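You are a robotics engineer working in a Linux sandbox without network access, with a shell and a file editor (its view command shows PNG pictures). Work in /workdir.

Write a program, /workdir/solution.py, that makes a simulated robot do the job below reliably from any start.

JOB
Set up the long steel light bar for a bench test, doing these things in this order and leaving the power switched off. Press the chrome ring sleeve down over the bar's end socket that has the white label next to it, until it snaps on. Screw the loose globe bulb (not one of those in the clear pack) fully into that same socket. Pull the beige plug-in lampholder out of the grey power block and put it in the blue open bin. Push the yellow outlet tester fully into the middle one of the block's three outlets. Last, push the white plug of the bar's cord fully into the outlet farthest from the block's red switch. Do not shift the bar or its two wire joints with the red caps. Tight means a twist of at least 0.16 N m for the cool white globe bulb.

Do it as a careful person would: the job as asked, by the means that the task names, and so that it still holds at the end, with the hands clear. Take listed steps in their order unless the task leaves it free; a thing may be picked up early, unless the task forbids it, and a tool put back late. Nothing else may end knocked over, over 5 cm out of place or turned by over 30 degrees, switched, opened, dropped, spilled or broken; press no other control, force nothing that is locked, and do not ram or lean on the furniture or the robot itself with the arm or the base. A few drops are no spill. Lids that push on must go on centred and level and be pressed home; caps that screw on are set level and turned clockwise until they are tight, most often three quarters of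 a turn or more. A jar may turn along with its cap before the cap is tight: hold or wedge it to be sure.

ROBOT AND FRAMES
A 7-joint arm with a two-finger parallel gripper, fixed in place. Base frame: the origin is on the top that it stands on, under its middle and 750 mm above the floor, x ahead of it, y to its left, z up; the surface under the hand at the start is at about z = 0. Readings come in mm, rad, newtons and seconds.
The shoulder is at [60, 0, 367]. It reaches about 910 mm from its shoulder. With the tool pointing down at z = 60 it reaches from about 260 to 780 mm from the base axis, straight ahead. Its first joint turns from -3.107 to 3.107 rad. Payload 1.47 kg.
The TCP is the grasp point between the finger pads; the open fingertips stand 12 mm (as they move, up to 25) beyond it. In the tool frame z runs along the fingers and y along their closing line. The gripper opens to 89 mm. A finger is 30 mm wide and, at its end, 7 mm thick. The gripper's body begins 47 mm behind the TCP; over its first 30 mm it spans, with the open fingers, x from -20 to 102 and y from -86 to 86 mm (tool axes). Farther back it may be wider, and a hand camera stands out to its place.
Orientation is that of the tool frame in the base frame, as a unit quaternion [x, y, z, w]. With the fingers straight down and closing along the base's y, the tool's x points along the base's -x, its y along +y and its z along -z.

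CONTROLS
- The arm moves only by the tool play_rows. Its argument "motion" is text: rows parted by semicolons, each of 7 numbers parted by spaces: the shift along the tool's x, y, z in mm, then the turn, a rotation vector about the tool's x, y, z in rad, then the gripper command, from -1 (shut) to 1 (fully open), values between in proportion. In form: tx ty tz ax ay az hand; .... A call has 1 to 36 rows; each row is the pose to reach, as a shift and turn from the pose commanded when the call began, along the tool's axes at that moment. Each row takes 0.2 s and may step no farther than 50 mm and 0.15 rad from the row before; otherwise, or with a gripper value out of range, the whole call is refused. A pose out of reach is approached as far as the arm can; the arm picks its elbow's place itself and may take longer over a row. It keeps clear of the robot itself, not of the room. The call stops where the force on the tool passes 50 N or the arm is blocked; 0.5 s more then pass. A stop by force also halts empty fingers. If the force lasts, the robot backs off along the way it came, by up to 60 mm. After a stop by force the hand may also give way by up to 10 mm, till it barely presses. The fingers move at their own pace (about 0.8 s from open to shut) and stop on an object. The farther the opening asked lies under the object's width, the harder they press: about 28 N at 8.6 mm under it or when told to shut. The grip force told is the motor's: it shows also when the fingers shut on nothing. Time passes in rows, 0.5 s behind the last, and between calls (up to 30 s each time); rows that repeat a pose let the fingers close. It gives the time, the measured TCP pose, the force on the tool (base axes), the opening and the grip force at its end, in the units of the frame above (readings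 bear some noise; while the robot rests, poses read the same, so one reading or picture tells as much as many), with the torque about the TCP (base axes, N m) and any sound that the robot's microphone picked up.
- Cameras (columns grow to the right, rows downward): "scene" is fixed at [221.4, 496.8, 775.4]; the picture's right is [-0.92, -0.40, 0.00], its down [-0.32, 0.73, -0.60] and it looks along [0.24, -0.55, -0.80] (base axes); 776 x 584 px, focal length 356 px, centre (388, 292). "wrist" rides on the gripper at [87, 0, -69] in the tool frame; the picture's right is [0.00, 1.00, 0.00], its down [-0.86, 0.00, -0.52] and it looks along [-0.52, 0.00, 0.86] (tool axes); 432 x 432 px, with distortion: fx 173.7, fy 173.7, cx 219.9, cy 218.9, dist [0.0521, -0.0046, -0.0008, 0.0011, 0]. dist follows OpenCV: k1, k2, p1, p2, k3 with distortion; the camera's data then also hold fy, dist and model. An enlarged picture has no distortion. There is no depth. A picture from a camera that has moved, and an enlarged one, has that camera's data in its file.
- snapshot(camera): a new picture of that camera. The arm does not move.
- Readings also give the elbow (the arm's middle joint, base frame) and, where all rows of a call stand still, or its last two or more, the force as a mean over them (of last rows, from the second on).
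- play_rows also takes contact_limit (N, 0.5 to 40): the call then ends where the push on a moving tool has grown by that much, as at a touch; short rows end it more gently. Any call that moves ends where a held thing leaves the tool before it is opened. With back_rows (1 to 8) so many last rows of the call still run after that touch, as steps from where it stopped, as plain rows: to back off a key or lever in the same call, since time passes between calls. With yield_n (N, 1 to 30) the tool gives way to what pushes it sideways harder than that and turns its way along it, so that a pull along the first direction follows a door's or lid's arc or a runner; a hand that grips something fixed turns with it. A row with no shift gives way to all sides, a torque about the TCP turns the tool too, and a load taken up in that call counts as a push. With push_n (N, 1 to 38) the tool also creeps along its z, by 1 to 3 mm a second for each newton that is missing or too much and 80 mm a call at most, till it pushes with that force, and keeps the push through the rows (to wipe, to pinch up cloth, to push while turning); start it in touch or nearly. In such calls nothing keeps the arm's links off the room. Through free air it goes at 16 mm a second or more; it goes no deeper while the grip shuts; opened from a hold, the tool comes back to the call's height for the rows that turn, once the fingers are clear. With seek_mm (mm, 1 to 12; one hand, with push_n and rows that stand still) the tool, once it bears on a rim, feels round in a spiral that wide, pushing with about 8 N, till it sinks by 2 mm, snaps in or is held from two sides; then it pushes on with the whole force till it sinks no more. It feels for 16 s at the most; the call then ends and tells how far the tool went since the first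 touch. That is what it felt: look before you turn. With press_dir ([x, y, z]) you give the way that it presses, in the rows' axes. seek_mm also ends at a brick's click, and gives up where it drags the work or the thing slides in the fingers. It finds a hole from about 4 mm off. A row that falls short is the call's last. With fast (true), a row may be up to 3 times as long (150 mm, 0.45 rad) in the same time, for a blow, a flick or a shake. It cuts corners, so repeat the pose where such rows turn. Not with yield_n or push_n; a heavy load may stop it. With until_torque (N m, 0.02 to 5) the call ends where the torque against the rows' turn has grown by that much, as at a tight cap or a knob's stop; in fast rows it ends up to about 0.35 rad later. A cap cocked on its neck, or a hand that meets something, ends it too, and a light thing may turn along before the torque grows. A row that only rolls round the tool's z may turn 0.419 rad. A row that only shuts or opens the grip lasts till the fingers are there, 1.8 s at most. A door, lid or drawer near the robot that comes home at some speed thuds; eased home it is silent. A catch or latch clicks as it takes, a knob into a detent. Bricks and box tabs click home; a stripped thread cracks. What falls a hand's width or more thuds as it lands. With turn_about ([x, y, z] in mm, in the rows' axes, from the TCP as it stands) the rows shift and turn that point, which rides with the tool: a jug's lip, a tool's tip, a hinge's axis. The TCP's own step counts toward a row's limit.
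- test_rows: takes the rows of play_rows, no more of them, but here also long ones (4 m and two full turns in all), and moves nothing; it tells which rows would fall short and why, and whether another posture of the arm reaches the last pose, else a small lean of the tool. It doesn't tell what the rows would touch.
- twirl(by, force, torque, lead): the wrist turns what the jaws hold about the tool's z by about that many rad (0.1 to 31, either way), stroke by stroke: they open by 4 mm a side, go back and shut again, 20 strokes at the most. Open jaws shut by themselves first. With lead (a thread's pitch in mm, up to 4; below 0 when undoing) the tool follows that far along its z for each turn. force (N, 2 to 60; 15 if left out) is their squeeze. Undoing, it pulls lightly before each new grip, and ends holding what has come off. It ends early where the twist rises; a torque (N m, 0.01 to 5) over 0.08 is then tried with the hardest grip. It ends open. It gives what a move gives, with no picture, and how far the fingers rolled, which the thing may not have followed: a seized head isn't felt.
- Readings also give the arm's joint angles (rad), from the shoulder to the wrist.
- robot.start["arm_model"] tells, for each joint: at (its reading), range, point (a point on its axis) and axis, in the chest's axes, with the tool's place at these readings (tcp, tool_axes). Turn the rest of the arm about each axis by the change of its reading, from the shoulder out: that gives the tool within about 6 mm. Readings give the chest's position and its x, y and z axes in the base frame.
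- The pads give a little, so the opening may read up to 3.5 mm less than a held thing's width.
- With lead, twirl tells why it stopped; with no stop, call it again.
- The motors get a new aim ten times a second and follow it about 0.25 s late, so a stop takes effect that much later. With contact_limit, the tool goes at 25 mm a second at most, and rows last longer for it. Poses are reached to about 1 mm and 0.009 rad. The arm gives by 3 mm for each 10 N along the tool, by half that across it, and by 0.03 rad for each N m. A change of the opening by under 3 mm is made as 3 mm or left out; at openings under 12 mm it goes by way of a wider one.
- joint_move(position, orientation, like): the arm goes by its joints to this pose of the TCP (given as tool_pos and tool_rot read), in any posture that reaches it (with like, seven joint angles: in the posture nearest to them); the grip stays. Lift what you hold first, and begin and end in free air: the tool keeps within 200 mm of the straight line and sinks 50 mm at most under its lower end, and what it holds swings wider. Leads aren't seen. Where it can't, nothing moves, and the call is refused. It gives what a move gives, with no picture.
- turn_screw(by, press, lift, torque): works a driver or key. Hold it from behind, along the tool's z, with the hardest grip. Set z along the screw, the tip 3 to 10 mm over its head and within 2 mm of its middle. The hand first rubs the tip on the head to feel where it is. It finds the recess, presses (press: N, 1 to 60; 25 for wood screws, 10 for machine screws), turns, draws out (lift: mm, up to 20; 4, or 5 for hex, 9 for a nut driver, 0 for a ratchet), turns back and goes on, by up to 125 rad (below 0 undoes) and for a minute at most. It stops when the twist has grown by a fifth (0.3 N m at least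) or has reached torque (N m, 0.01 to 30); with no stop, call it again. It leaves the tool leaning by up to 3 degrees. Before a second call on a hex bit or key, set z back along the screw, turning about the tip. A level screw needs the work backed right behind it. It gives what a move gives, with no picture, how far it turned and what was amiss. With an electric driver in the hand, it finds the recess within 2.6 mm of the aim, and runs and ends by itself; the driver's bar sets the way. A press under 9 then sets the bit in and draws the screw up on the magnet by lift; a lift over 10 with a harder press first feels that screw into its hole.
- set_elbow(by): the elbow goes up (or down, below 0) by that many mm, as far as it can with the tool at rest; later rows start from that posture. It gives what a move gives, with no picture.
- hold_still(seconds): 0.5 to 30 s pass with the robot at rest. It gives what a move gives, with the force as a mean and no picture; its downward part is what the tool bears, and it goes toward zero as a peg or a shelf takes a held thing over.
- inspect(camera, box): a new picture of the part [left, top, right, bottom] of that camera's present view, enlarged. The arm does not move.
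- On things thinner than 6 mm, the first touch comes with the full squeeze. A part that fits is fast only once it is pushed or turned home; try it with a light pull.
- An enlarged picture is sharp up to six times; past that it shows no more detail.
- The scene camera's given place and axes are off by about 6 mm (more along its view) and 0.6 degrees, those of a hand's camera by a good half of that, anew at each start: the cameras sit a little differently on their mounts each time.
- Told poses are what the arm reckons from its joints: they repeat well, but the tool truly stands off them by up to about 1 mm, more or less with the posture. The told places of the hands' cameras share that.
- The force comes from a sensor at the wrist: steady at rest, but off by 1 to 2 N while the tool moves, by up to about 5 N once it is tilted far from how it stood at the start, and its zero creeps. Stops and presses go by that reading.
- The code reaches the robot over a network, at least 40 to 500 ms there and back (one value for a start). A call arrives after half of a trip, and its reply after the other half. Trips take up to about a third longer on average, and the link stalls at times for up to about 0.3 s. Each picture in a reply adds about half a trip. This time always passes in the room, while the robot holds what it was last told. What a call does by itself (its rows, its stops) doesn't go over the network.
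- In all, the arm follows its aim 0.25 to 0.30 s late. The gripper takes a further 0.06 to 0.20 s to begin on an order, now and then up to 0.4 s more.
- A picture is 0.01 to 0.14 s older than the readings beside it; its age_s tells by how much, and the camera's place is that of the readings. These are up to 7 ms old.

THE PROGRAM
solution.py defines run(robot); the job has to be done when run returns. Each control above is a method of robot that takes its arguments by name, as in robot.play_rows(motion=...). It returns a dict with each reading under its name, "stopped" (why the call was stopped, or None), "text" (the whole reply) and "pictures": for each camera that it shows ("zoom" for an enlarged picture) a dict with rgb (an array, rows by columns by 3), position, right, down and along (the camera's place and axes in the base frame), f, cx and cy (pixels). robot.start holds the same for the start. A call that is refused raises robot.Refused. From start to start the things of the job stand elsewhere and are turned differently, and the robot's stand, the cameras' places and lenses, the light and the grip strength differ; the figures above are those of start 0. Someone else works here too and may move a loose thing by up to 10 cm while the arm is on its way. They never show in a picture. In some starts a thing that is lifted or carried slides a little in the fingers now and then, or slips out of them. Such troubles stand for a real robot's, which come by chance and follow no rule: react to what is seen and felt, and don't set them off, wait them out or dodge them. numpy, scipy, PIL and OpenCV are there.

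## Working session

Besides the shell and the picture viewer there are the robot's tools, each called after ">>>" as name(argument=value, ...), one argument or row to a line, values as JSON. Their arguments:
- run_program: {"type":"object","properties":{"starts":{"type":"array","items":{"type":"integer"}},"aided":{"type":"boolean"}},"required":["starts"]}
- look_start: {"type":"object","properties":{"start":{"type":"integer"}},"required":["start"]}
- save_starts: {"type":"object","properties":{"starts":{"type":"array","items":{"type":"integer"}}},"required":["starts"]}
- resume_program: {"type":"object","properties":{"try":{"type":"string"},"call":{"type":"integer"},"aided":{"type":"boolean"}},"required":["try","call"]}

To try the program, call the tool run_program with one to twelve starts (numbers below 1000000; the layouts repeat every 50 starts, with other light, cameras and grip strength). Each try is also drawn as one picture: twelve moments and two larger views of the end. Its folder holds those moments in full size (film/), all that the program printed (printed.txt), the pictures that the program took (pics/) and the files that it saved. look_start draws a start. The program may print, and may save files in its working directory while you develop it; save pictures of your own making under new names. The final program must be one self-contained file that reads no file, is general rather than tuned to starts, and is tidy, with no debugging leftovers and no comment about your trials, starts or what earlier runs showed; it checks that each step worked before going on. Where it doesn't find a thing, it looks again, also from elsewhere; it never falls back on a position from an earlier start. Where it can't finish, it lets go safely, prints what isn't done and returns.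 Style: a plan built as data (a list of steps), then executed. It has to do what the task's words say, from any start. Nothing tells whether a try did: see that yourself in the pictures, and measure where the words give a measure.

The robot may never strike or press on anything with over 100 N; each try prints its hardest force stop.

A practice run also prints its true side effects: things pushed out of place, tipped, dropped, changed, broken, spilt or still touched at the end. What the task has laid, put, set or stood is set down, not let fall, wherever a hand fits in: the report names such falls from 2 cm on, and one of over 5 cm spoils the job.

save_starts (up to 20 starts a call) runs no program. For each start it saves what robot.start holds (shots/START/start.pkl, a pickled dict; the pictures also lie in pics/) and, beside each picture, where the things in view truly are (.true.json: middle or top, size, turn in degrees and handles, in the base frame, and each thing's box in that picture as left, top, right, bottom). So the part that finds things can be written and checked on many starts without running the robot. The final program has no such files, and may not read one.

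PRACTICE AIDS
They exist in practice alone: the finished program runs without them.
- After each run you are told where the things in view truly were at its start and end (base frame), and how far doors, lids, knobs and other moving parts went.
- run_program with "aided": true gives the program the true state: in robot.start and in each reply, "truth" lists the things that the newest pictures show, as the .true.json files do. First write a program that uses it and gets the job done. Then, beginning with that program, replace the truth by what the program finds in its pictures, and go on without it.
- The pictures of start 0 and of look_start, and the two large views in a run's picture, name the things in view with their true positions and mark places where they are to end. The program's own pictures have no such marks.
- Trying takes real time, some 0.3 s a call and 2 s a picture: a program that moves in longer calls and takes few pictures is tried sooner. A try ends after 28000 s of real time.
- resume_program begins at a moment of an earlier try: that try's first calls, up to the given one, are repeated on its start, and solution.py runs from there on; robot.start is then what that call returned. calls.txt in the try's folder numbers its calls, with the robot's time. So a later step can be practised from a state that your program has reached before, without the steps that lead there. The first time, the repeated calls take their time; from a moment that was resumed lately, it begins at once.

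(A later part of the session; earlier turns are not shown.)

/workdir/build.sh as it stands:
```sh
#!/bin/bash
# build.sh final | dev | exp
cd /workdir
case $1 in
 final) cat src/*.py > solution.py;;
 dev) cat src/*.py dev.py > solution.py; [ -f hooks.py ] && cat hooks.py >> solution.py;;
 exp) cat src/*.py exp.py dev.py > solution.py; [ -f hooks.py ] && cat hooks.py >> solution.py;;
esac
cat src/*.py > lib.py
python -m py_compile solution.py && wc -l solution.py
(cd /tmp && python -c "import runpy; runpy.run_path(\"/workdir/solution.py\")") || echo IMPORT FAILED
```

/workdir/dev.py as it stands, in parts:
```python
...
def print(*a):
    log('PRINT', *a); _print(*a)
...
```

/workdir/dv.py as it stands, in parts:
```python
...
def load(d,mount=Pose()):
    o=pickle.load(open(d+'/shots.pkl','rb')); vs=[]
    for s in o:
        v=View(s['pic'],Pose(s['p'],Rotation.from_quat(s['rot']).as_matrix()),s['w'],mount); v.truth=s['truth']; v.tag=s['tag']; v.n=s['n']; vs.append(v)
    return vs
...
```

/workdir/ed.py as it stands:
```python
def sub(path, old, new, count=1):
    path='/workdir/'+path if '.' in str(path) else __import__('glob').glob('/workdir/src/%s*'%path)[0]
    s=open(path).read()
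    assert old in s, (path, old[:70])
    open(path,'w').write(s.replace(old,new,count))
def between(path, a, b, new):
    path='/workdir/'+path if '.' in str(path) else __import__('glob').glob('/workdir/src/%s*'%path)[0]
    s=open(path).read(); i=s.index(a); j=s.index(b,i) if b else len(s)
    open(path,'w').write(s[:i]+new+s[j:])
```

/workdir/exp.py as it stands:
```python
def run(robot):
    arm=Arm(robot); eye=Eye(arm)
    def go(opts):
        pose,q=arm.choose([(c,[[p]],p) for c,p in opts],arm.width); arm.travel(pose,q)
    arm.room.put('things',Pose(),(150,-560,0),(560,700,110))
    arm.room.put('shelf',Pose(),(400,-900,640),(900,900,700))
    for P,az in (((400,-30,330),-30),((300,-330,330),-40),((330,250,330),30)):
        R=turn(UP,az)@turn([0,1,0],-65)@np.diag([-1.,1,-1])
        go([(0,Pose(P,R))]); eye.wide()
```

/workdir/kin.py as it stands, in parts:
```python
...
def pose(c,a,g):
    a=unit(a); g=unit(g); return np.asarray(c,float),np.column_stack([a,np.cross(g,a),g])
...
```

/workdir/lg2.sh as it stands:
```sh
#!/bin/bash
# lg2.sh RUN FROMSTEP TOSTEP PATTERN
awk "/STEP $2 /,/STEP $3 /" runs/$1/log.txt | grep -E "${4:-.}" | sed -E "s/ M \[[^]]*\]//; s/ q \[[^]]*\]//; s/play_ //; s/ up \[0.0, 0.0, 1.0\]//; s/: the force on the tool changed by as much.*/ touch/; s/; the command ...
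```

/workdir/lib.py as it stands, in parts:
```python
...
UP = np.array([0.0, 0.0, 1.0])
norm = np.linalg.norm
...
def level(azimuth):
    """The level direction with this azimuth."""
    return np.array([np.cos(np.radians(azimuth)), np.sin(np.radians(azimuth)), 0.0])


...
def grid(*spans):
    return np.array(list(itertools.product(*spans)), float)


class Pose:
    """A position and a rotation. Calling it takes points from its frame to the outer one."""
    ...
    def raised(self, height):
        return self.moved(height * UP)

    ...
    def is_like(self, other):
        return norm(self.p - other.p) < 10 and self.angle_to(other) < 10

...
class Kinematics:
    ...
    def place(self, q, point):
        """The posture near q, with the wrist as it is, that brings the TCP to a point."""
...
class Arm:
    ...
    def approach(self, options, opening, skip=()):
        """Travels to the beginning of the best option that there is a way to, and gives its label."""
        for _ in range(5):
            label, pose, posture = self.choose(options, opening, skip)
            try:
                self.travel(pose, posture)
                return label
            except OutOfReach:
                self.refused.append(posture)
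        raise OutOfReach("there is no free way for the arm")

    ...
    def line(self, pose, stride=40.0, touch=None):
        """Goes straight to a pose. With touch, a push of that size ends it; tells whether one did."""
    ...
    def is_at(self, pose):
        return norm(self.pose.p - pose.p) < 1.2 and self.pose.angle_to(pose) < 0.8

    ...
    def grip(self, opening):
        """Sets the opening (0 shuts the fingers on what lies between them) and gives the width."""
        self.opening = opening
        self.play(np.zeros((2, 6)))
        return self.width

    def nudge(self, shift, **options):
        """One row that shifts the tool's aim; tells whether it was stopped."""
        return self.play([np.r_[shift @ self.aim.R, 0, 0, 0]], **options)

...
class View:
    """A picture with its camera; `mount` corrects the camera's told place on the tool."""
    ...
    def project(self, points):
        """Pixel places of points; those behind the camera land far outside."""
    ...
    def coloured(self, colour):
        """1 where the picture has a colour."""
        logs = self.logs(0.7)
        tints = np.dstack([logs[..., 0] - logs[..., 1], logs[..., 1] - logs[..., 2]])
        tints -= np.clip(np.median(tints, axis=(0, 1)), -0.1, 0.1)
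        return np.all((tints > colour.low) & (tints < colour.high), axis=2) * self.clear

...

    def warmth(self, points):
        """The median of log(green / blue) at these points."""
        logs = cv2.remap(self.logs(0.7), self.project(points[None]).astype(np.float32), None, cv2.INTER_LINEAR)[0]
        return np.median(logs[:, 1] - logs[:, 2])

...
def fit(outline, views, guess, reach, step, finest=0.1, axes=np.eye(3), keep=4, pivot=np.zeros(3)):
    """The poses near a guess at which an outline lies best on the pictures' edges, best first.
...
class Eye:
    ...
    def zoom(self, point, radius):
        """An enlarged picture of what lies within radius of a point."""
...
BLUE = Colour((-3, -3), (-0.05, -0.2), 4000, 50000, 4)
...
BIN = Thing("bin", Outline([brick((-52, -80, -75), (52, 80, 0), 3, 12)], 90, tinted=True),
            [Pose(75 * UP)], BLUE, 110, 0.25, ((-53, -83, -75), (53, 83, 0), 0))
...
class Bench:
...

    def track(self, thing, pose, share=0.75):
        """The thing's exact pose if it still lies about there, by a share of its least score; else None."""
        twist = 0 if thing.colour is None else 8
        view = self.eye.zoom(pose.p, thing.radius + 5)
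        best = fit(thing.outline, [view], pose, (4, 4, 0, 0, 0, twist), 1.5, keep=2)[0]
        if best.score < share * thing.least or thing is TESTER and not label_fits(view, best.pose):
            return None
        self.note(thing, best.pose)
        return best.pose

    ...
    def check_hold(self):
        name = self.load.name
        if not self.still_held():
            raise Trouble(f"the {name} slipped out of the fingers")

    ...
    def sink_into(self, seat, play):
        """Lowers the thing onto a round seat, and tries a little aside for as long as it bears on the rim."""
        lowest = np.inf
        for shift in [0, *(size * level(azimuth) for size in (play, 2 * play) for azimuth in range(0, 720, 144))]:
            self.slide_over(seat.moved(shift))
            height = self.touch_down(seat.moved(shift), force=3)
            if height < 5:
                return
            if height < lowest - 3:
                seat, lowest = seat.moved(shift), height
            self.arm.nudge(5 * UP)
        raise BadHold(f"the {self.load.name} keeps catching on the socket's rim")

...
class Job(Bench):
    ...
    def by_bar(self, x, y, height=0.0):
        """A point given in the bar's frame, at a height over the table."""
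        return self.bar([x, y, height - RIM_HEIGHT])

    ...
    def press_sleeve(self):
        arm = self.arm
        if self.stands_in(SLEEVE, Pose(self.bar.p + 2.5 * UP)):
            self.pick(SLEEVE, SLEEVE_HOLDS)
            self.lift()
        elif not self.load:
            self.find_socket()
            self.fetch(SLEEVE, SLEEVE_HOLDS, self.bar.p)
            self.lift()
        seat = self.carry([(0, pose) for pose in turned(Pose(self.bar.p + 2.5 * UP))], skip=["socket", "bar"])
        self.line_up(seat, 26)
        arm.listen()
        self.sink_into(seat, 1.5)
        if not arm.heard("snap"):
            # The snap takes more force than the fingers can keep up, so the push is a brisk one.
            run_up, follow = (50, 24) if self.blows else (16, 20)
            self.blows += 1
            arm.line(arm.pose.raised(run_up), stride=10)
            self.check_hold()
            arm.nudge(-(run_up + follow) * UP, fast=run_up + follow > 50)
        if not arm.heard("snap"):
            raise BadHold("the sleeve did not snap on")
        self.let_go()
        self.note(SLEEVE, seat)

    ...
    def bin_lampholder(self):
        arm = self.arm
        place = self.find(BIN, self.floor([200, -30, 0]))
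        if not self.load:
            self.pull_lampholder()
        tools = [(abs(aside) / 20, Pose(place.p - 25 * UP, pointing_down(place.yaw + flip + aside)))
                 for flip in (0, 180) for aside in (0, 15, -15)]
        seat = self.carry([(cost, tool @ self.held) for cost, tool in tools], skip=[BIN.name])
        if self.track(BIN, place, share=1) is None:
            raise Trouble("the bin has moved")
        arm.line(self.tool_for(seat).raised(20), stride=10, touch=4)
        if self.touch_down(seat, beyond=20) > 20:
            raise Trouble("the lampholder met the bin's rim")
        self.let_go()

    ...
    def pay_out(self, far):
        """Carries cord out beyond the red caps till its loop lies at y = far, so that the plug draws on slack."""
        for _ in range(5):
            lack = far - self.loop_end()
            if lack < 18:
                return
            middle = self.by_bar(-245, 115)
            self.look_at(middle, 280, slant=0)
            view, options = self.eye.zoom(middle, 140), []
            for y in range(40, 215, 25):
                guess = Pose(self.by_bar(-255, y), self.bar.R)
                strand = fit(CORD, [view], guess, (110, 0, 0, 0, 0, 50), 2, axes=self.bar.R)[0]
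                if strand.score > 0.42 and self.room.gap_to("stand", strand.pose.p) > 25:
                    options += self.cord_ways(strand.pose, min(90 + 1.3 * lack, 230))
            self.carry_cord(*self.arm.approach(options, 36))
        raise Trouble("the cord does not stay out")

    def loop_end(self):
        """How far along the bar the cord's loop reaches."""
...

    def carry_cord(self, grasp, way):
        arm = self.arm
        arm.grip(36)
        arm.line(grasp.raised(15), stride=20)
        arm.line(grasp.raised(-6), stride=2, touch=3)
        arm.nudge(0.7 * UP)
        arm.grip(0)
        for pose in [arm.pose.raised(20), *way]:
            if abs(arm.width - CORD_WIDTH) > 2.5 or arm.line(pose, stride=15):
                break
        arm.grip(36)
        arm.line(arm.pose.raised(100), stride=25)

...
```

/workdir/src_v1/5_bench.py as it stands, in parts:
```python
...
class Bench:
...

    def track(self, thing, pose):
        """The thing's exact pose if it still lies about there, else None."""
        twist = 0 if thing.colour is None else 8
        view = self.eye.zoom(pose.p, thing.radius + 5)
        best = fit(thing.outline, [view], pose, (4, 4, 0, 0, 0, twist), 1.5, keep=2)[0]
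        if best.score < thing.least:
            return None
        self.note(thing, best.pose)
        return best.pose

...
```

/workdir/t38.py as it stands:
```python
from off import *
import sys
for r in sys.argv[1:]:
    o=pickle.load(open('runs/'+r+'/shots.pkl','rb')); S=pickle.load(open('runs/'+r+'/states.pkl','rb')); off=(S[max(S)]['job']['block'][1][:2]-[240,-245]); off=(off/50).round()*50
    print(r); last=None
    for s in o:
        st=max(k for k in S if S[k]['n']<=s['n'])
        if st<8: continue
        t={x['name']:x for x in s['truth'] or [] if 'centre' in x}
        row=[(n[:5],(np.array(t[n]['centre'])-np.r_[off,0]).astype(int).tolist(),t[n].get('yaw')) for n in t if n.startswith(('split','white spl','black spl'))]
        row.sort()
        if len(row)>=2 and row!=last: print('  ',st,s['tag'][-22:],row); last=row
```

```bash
cd /workdir; sed -i "s/n.startswith(('split','white spl','black spl'))/'split' in n or 'splice' in n/" t38.py; python t38.py 076_start55 076_start70 | cut -c1-150; W=110 ./lg2.sh 076_start55 9 12 "carry_cord>line|carry_cord>grip.* w [0-9]\.|STEP" | sed -E 's/pay_out>carry_cord>//; s/ F \[[^]]*\]//' | grep -E "w [0-9]\.|STEP" | tr '\n' ';' | sed -E 's/#[0-9]+ //g; s/ t[0-9]+//g; s/ w [0-9.]+ //g; s/line //g'
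```

```text
076_start55
   8 ss_bar>fetch>find>zoom [('black', [187, 412, 7], -127.0), ('split', [188, 288, 2], -90.0), ('white', [173, 385, 7], -153.0)]
   9 pay_out>loop_end>zoom [('black', [186, 411, 7], -125.0), ('white', [175, 385, 7], -151.0)]
   9 pay_out>zoom [('black', [186, 411, 7], -125.0), ('split', [190, 288, 2], -92.0), ('white', [175, 385, 7], -151.0)]
   9 pay_out>loop_end>zoom [('black', [186, 411, 7], -125.0), ('white', [175, 385, 7], -151.0)]
   9 pay_out>zoom [('black', [186, 411, 7], -125.0), ('split', [190, 288, 2], -92.0), ('white', [175, 385, 7], -151.0)]
   10 pay_out>loop_end>zoom [('black', [186, 411, 7], -125.0), ('white', [175, 385, 7], -151.0)]
   11 pay_out>zoom [('black', [186, 411, 7], -125.0), ('split', [190, 288, 2], -93.0), ('white', [175, 385, 7], -151.0)]
   11 pay_out>loop_end>zoom [('black', [186, 411, 7], -124.0), ('white', [177, 393, 7], -151.0)]
   11 pay_out>zoom [('black', [186, 411, 7], -124.0), ('split', [177, 295, 2], -121.0), ('white', [177, 393, 7], -151.0)]
   12 pay_out>loop_end>zoom [('black', [187, 410, 7], -127.0), ('white', [176, 395, 7], -150.0)]
   13 wide [('black', [187, 409, 7], -129.0), ('white', [176, 395, 7], -150.0)]
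076_start70
   8 ss_bar>fetch>find>zoom [('black', [186, 412, 7], -126.0), ('split', [188, 288, 2], -90.0), ('white', [173, 386, 7], -151.0)]
   9 pay_out>loop_end>zoom [('black', [187, 414, 7], -122.0), ('white', [177, 388, 7], -149.0)]
   9 pay_out>zoom [('black', [187, 414, 7], -122.0), ('split', [195, 291, 2], -91.0), ('white', [177, 388, 7], -149.0)]
   9 pay_out>loop_end>zoom [('black', [187, 414, 7], -122.0), ('white', [177, 388, 7], -149.0)]
   9 pay_out>zoom [('black', [187, 414, 7], -122.0), ('split', [195, 291, 2], -91.0), ('white', [177, 388, 7], -149.0)]
   10 pay_out>loop_end>zoom [('black', [187, 414, 7], -122.0), ('white', [177, 388, 7], -149.0)]
   11 pay_out>zoom [('black', [187, 414, 7], -122.0), ('split', [195, 291, 2], -93.0), ('white', [177, 388, 7], -149.0)]
   11 pay_out>loop_end>zoom [('black', [187, 413, 7], -122.0), ('white', [178, 395, 7], -149.0)]
   11 pay_out>zoom [('black', [187, 413, 7], -122.0), ('split', [182, 297, 2], -118.0), ('white', [178, 395, 7], -149.0)]
   12 pay_out>loop_end>zoom [('black', [188, 413, 7], -126.0), ('white', [178, 398, 7], -148.0)]
   13 wide [('black', [188, 413, 7], -129.0), ('white', [177, 399, 7], -148.0)]
STEP 9 pay out slack cord after call 378;grip [ 73.9 296.8 25.7];[ 73.7 296.1 45.4];[ 67.8 383.3 56.8];[ 82.6 473.1 56.7];[ 82.5 473.6 32.4];grip [ 79.4 347.2 25.8];[ 80. 346.2 45.7];[ 66. 409. 57.];[ 89.6 474. 56.5];[ 89. 473.5 33.3];STEP 10 draw the cord halfway after call 418;STEP 11 pay out more cord after call 443;grip [-36. 284.5 25.7];[-35.8 284.6 45.7];[-24.8 373.8 57.3];[ 35.6 468.8 56.5];[ 35.1 467.9 33.6];grip [-65.1 331.5 25.1];[-64.6 330.1 44.9];[-52.3 394.8 56.6];[ 23.5 465.8 55.8];[ 23. 466.6 31.8];STEP 12 push the plug into the outlet farthest from the switch after call 484;
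```

```bash
cd /workdir; cat > e1.py <<'E'
from ed import *
sub(6,'''            run_up, follow = (50, 24) if self.blows else (16, 20)
            self.blows += 1
            arm.line(arm.pose.raised(run_up), stride=10)
            self.check_hold()
            arm.nudge(-(run_up + follow) * UP, fast=run_up + follow > 50)
''','''            (run_up, follow), over = (50, 24) if self.blows else (16, 20), arm.pose
            self.blows += 1
            arm.line(over.raised(run_up), stride=10)
            self.check_hold()
            arm.nudge(-(run_up + follow) * UP, fast=run_up + follow > 50)
            arm.line(over.raised(arm.pose.p[2] - over.p[2]), stride=10)     # undoes the bar's creep under the load
''')
sub(5,'''        for shift in [0, *(size * level(azimuth) for size in (play, 2 * play) for azimuth in range(0, 720, 144))]:
''','''        rings = [size * play * level(azimuth) for size in (1, 0.5, 2) for azimuth in range(0, 720, 144)]
        for shift in [0, *rings]:
''')
between(6,'        for _ in range(5):\n            lack = far','            middle = self.by_bar(-245, 115)','''        reached, carried = 0.0, False
        for _ in range(5):
            before, reached = reached, self.loop_end()
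            lack = far - reached
            if lack < 18 or carried and reached < before + 8:       # far enough, or as far as it will go
                return
''')
sub(6,"            self.carry_cord(*self.arm.approach(options, 36))","            carried = self.carry_cord(*self.arm.approach(options, 36))")
sub(6,'''    def carry_cord(self, grasp, way):
        arm = self.arm
''','''    def carry_cord(self, grasp, way):
        """Takes the cord and lays it down at the end of a way; tells whether it stayed in the fingers."""
        arm = self.arm
''')
sub(6,'''                break
        arm.grip(36)
        arm.line(arm.pose.raised(100), stride=25)
''','''                break
        carried = arm.is_at(way[-1]) or norm(arm.pose.p - way[-1].p) < 10
        arm.grip(36)
        arm.line(arm.pose.raised(100), stride=25)
        return carried
''')
sub(6,"carried = arm.is_at(way[-1]) or norm(arm.pose.p - way[-1].p) < 10","carried = arm.pose.is_like(way[-1])")
E
python e1.py; ./build.sh dev; awk 'length>120' src/*.py; W=170 ./lg2.sh 076_start70 6 7 "SEE|PRINT"
```

```text
2022 solution.py
 SEE BIN 0.60 [ 470.5 -461.6 75. ] yaw -21 TRUE [([466, -471, 38], -21, 0)]
 SEE LAMPHOLDER 0.53 [ 239.8 -294. 81. ] yaw 0 TRUE [([240, -295, 53], -90, 0)]
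 SEE LAMPHOLDER 0.46 [ 239.8 -293.9 81. ] yaw 0 TRUE [([240, -295, 53], -90, 0)]
 SEE BIN 0.21 [ 466. -461.4 75. ] yaw -21 TRUE [([466, -471, 38], -21, 0)]
PRINT While trying to move the lampholder from the block to the bin: the bin has moved.
 SEE BIN 0.54 [ 469.2 -463.7 75. ] yaw 159 TRUE [([466, -471, 38], -21, 0)]
 SEE BIN 0.34 [ 464. -466.6 75. ] yaw 159 TRUE [([466, -471, 38], -21, 0)]
```

```bash
cd /workdir; for d in runs/06[5-9]* runs/07*; do grep -A1 "bin_lampholder>track" $d/log.txt | grep SEE | awk '{printf "%s ", $3}'; done; echo; cat > t39.py <<'E'
from off import *
# score of the bin's outline when the bin is assumed somewhere it is not
for r in sorted(glob.glob('runs/07[56]*'))[::2]:
    o=[s for s in pickle.load(open(r+'/shots.pkl','rb')) if 'bin_lampholder>track' in s['tag']]
    for s in o[:1]:
        v=View(s['pic'],Pose(s['p'],Rotation.from_quat(s['rot']).as_matrix()),s['w'],Pose(*s['mount']))
        n,p,R,sc=s['fits'][0]
        print(r[5:],'%.2f'%sc,np.array([fit(BIN.outline,[v],Pose(p+d*level(a),R),(4,4,0,0,0,8),1.5,keep=2)[0].score for d in (40,80) for a in (0,90,180,270)]))
E
python t39.py
```

```text
0.42 0.41 0.36 0.35 0.38 0.44 0.39 0.35 0.42 0.38 0.35 0.39 0.38 0.34 0.35 0.43 0.35 0.35 0.39 0.40 0.33 0.41 0.41 0.41 0.36 0.38 0.35 0.37 0.44 0.36 0.42 0.34 0.40 0.30 0.39 0.41 0.39 0.39 0.35 0.51 0.41 0.21 0.34 0.40 0.34 
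075_start18 0.42 [0.12 0.22 0.12 0.3  0.09 0.14 0.41 0.15]
075_start4 0.34 [0.16 0.24 0.11 0.2  0.12 0.13 0.33 0.1 ]
075_start59 0.30 [0.18 0.11 0.12 0.14 0.24 0.11 0.28 0.25]
075_start75 0.39 [0.1  0.25 0.14 0.27 0.08 0.12 0.46 0.1 ]
076_start21 0.39 [0.12 0.22 0.16 0.28 0.11 0.11 0.43 0.22]
076_start55 0.35 [0.13 0.18 0.12 0.2  0.1  0.13 0.43 0.09]
076_start66 0.41 [0.37 0.26 0.18 0.28 0.24 0.15 0.47 0.11]
076_start74 0.40 [0.14 0.25 0.2  0.31 0.14 0.18 0.43 0.2 ]
```

```bash
cd /workdir; cat > t39.py <<'E'
from off import *
def share(v,pose):
    pts=pose(grid(np.linspace(-42,42,5),np.linspace(-68,68,7),[-8]))
    px=v.project(pts[None]).astype(np.float32)
    a,b=(cv2.remap(im.astype(np.float32),px,None,cv2.INTER_LINEAR).sum() for im in (v.coloured(BLUE),v.clear))
    return a/max(b,1),b
for r in sorted(glob.glob('runs/07[456]*')):
    o=[s for s in pickle.load(open(r+'/shots.pkl','rb')) if 'bin_lampholder>track' in s['tag']]
    for s in o[:1]:
        v=View(s['pic'],Pose(s['p'],Rotation.from_quat(s['rot']).as_matrix()),s['w'],Pose(*s['mount']))
        n,p,R,sc=s['fits'][0]
        print(r[5:],'%.2f n%d'%share(v,Pose(p,R)),np.array([share(v,Pose(p+d*level(a),R))[0] for d in (50,90) for a in (0,90,180,270)]))
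E
python t39.py | awk 'NR%2==0'
```

```text
074_start18 0.48 n27 [0.37 0.25 0.28 0.39 0.19 0.22 0.05 0.36]
074_start21 0.62 n25 [0.41 0.24 0.32 0.46 0.19 0.24 0.04 0.44]
074_start31 0.48 n25 [0.31 0.22 0.24 0.36 0.12 0.32 0.   0.4 ]
074_start4 0.57 n26 [0.26 0.15 0.17 0.2  0.19 0.16 0.   0.35]
075_start4 0.55 n28 [0.23 0.16 0.05 0.27 0.14 0.21 0.   0.37]
075_start59 0.31 n27 [0.35 0.18 0.29 0.26 0.21 0.14 0.05 0.54]
075_start80 0.59 n27 [0.42 0.23 0.31 0.38 0.2  0.33 0.06 0.41]
076_start52 0.59 n30 [0.36 0.24 0.28 0.46 0.19 0.27 0.07 0.46]
076_start64 0.71 n29 [0.44 0.39 0.26 0.33 0.24 0.45 0.07 0.53]
076_start70 0.45 n24 [0.32 0.24 0.21 0.4  0.21 0.25 0.   0.24]
076_start81 0.57 n25 [0.35 0.31 0.24 0.36 0.19 0.35 0.   0.37]
```

```bash
cd /workdir; cat > t39.py <<'E'
from off import *
def share(v,pose):
    cells=v.coloured(BLUE)
    inside=cv2.fillConvexPoly(np.zeros_like(cells),cv2.convexHull(v.project(pose(grid((-60,60),(-88,88),(-75,0)))).astype(np.int32)),1)
    return (cells*inside).sum()/max(cells.sum(),1)
T=[];M=[]
for r in sorted(glob.glob('runs/07[3456]*')+glob.glob('runs/06[68]*')):
    o=[s for s in pickle.load(open(r+'/shots.pkl','rb')) if 'bin_lampholder>track' in s['tag'] and s['fits']]
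    for s in o[:1]:
        v=View(s['pic'],Pose(s['p'],Rotation.from_quat(s['rot']).as_matrix()),s['w'],Pose(*s['mount']))
        n,p,R,sc=s['fits'][0]
        T.append(share(v,Pose(p,R))); M.append([share(v,Pose(p+d*level(a),R)) for d in (40,70) for a in (0,90,180,270)])
print(np.sort(T)); print(np.max(M,0),np.median(M,0))
E
python t39.py
```

```text
[0.95 0.95 0.95 0.95 0.95 0.95 0.95 0.96 0.96 0.96 0.96 0.97 0.97 0.97 0.97 0.97 0.97 0.97 0.97 0.97 0.98 0.98 0.98 0.98 0.99 0.99 0.99 0.99 0.99 1.   1.   1.   1.   1.   1.   1.   1.   1.   1.
 1.  ]
[0.97 0.91 0.88 0.94 0.84 0.71 0.51 0.84] [0.92 0.69 0.8  0.84 0.78 0.51 0.43 0.7 ]
```

```bash
cd /workdir; cat > e1.py <<'E'
from ed import *
sub(3,'''    def warmth(self, points):''','''    def share_within(self, colour, points):
        """Which share of the picture's pixels of a colour lies within the outline round these points."""
        cells = self.coloured(colour)
        inside = cv2.fillConvexPoly(np.zeros_like(cells), cv2.convexHull(self.project(points).astype(np.int32)), 1)
        return (cells * inside).sum() / max(cells.sum(), 1)

    def warmth(self, points):''')
sub(6,'''        if self.track(BIN, place, share=1) is None:
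''','''        if self.eye.zoom(place.p, 115).share_within(BLUE, place(grid((-60, 60), (-88, 88), (-75, 0)))) < 0.86:
''')
sub(5,'''    def track(self, thing, pose, share=0.75):
        """The thing's exact pose if it still lies about there, by a share of its least score; else None."""''','''    def track(self, thing, pose):
        """The thing's exact pose if it still lies about there; else None."""''')
sub(5,"best.score < share * thing.least or","best.score < 0.75 * thing.least or")
E
python e1.py; ./build.sh dev; awk 'length>120' src/*.py; grep -n "share=" src/*.py
```

```text
2028 solution.py
```

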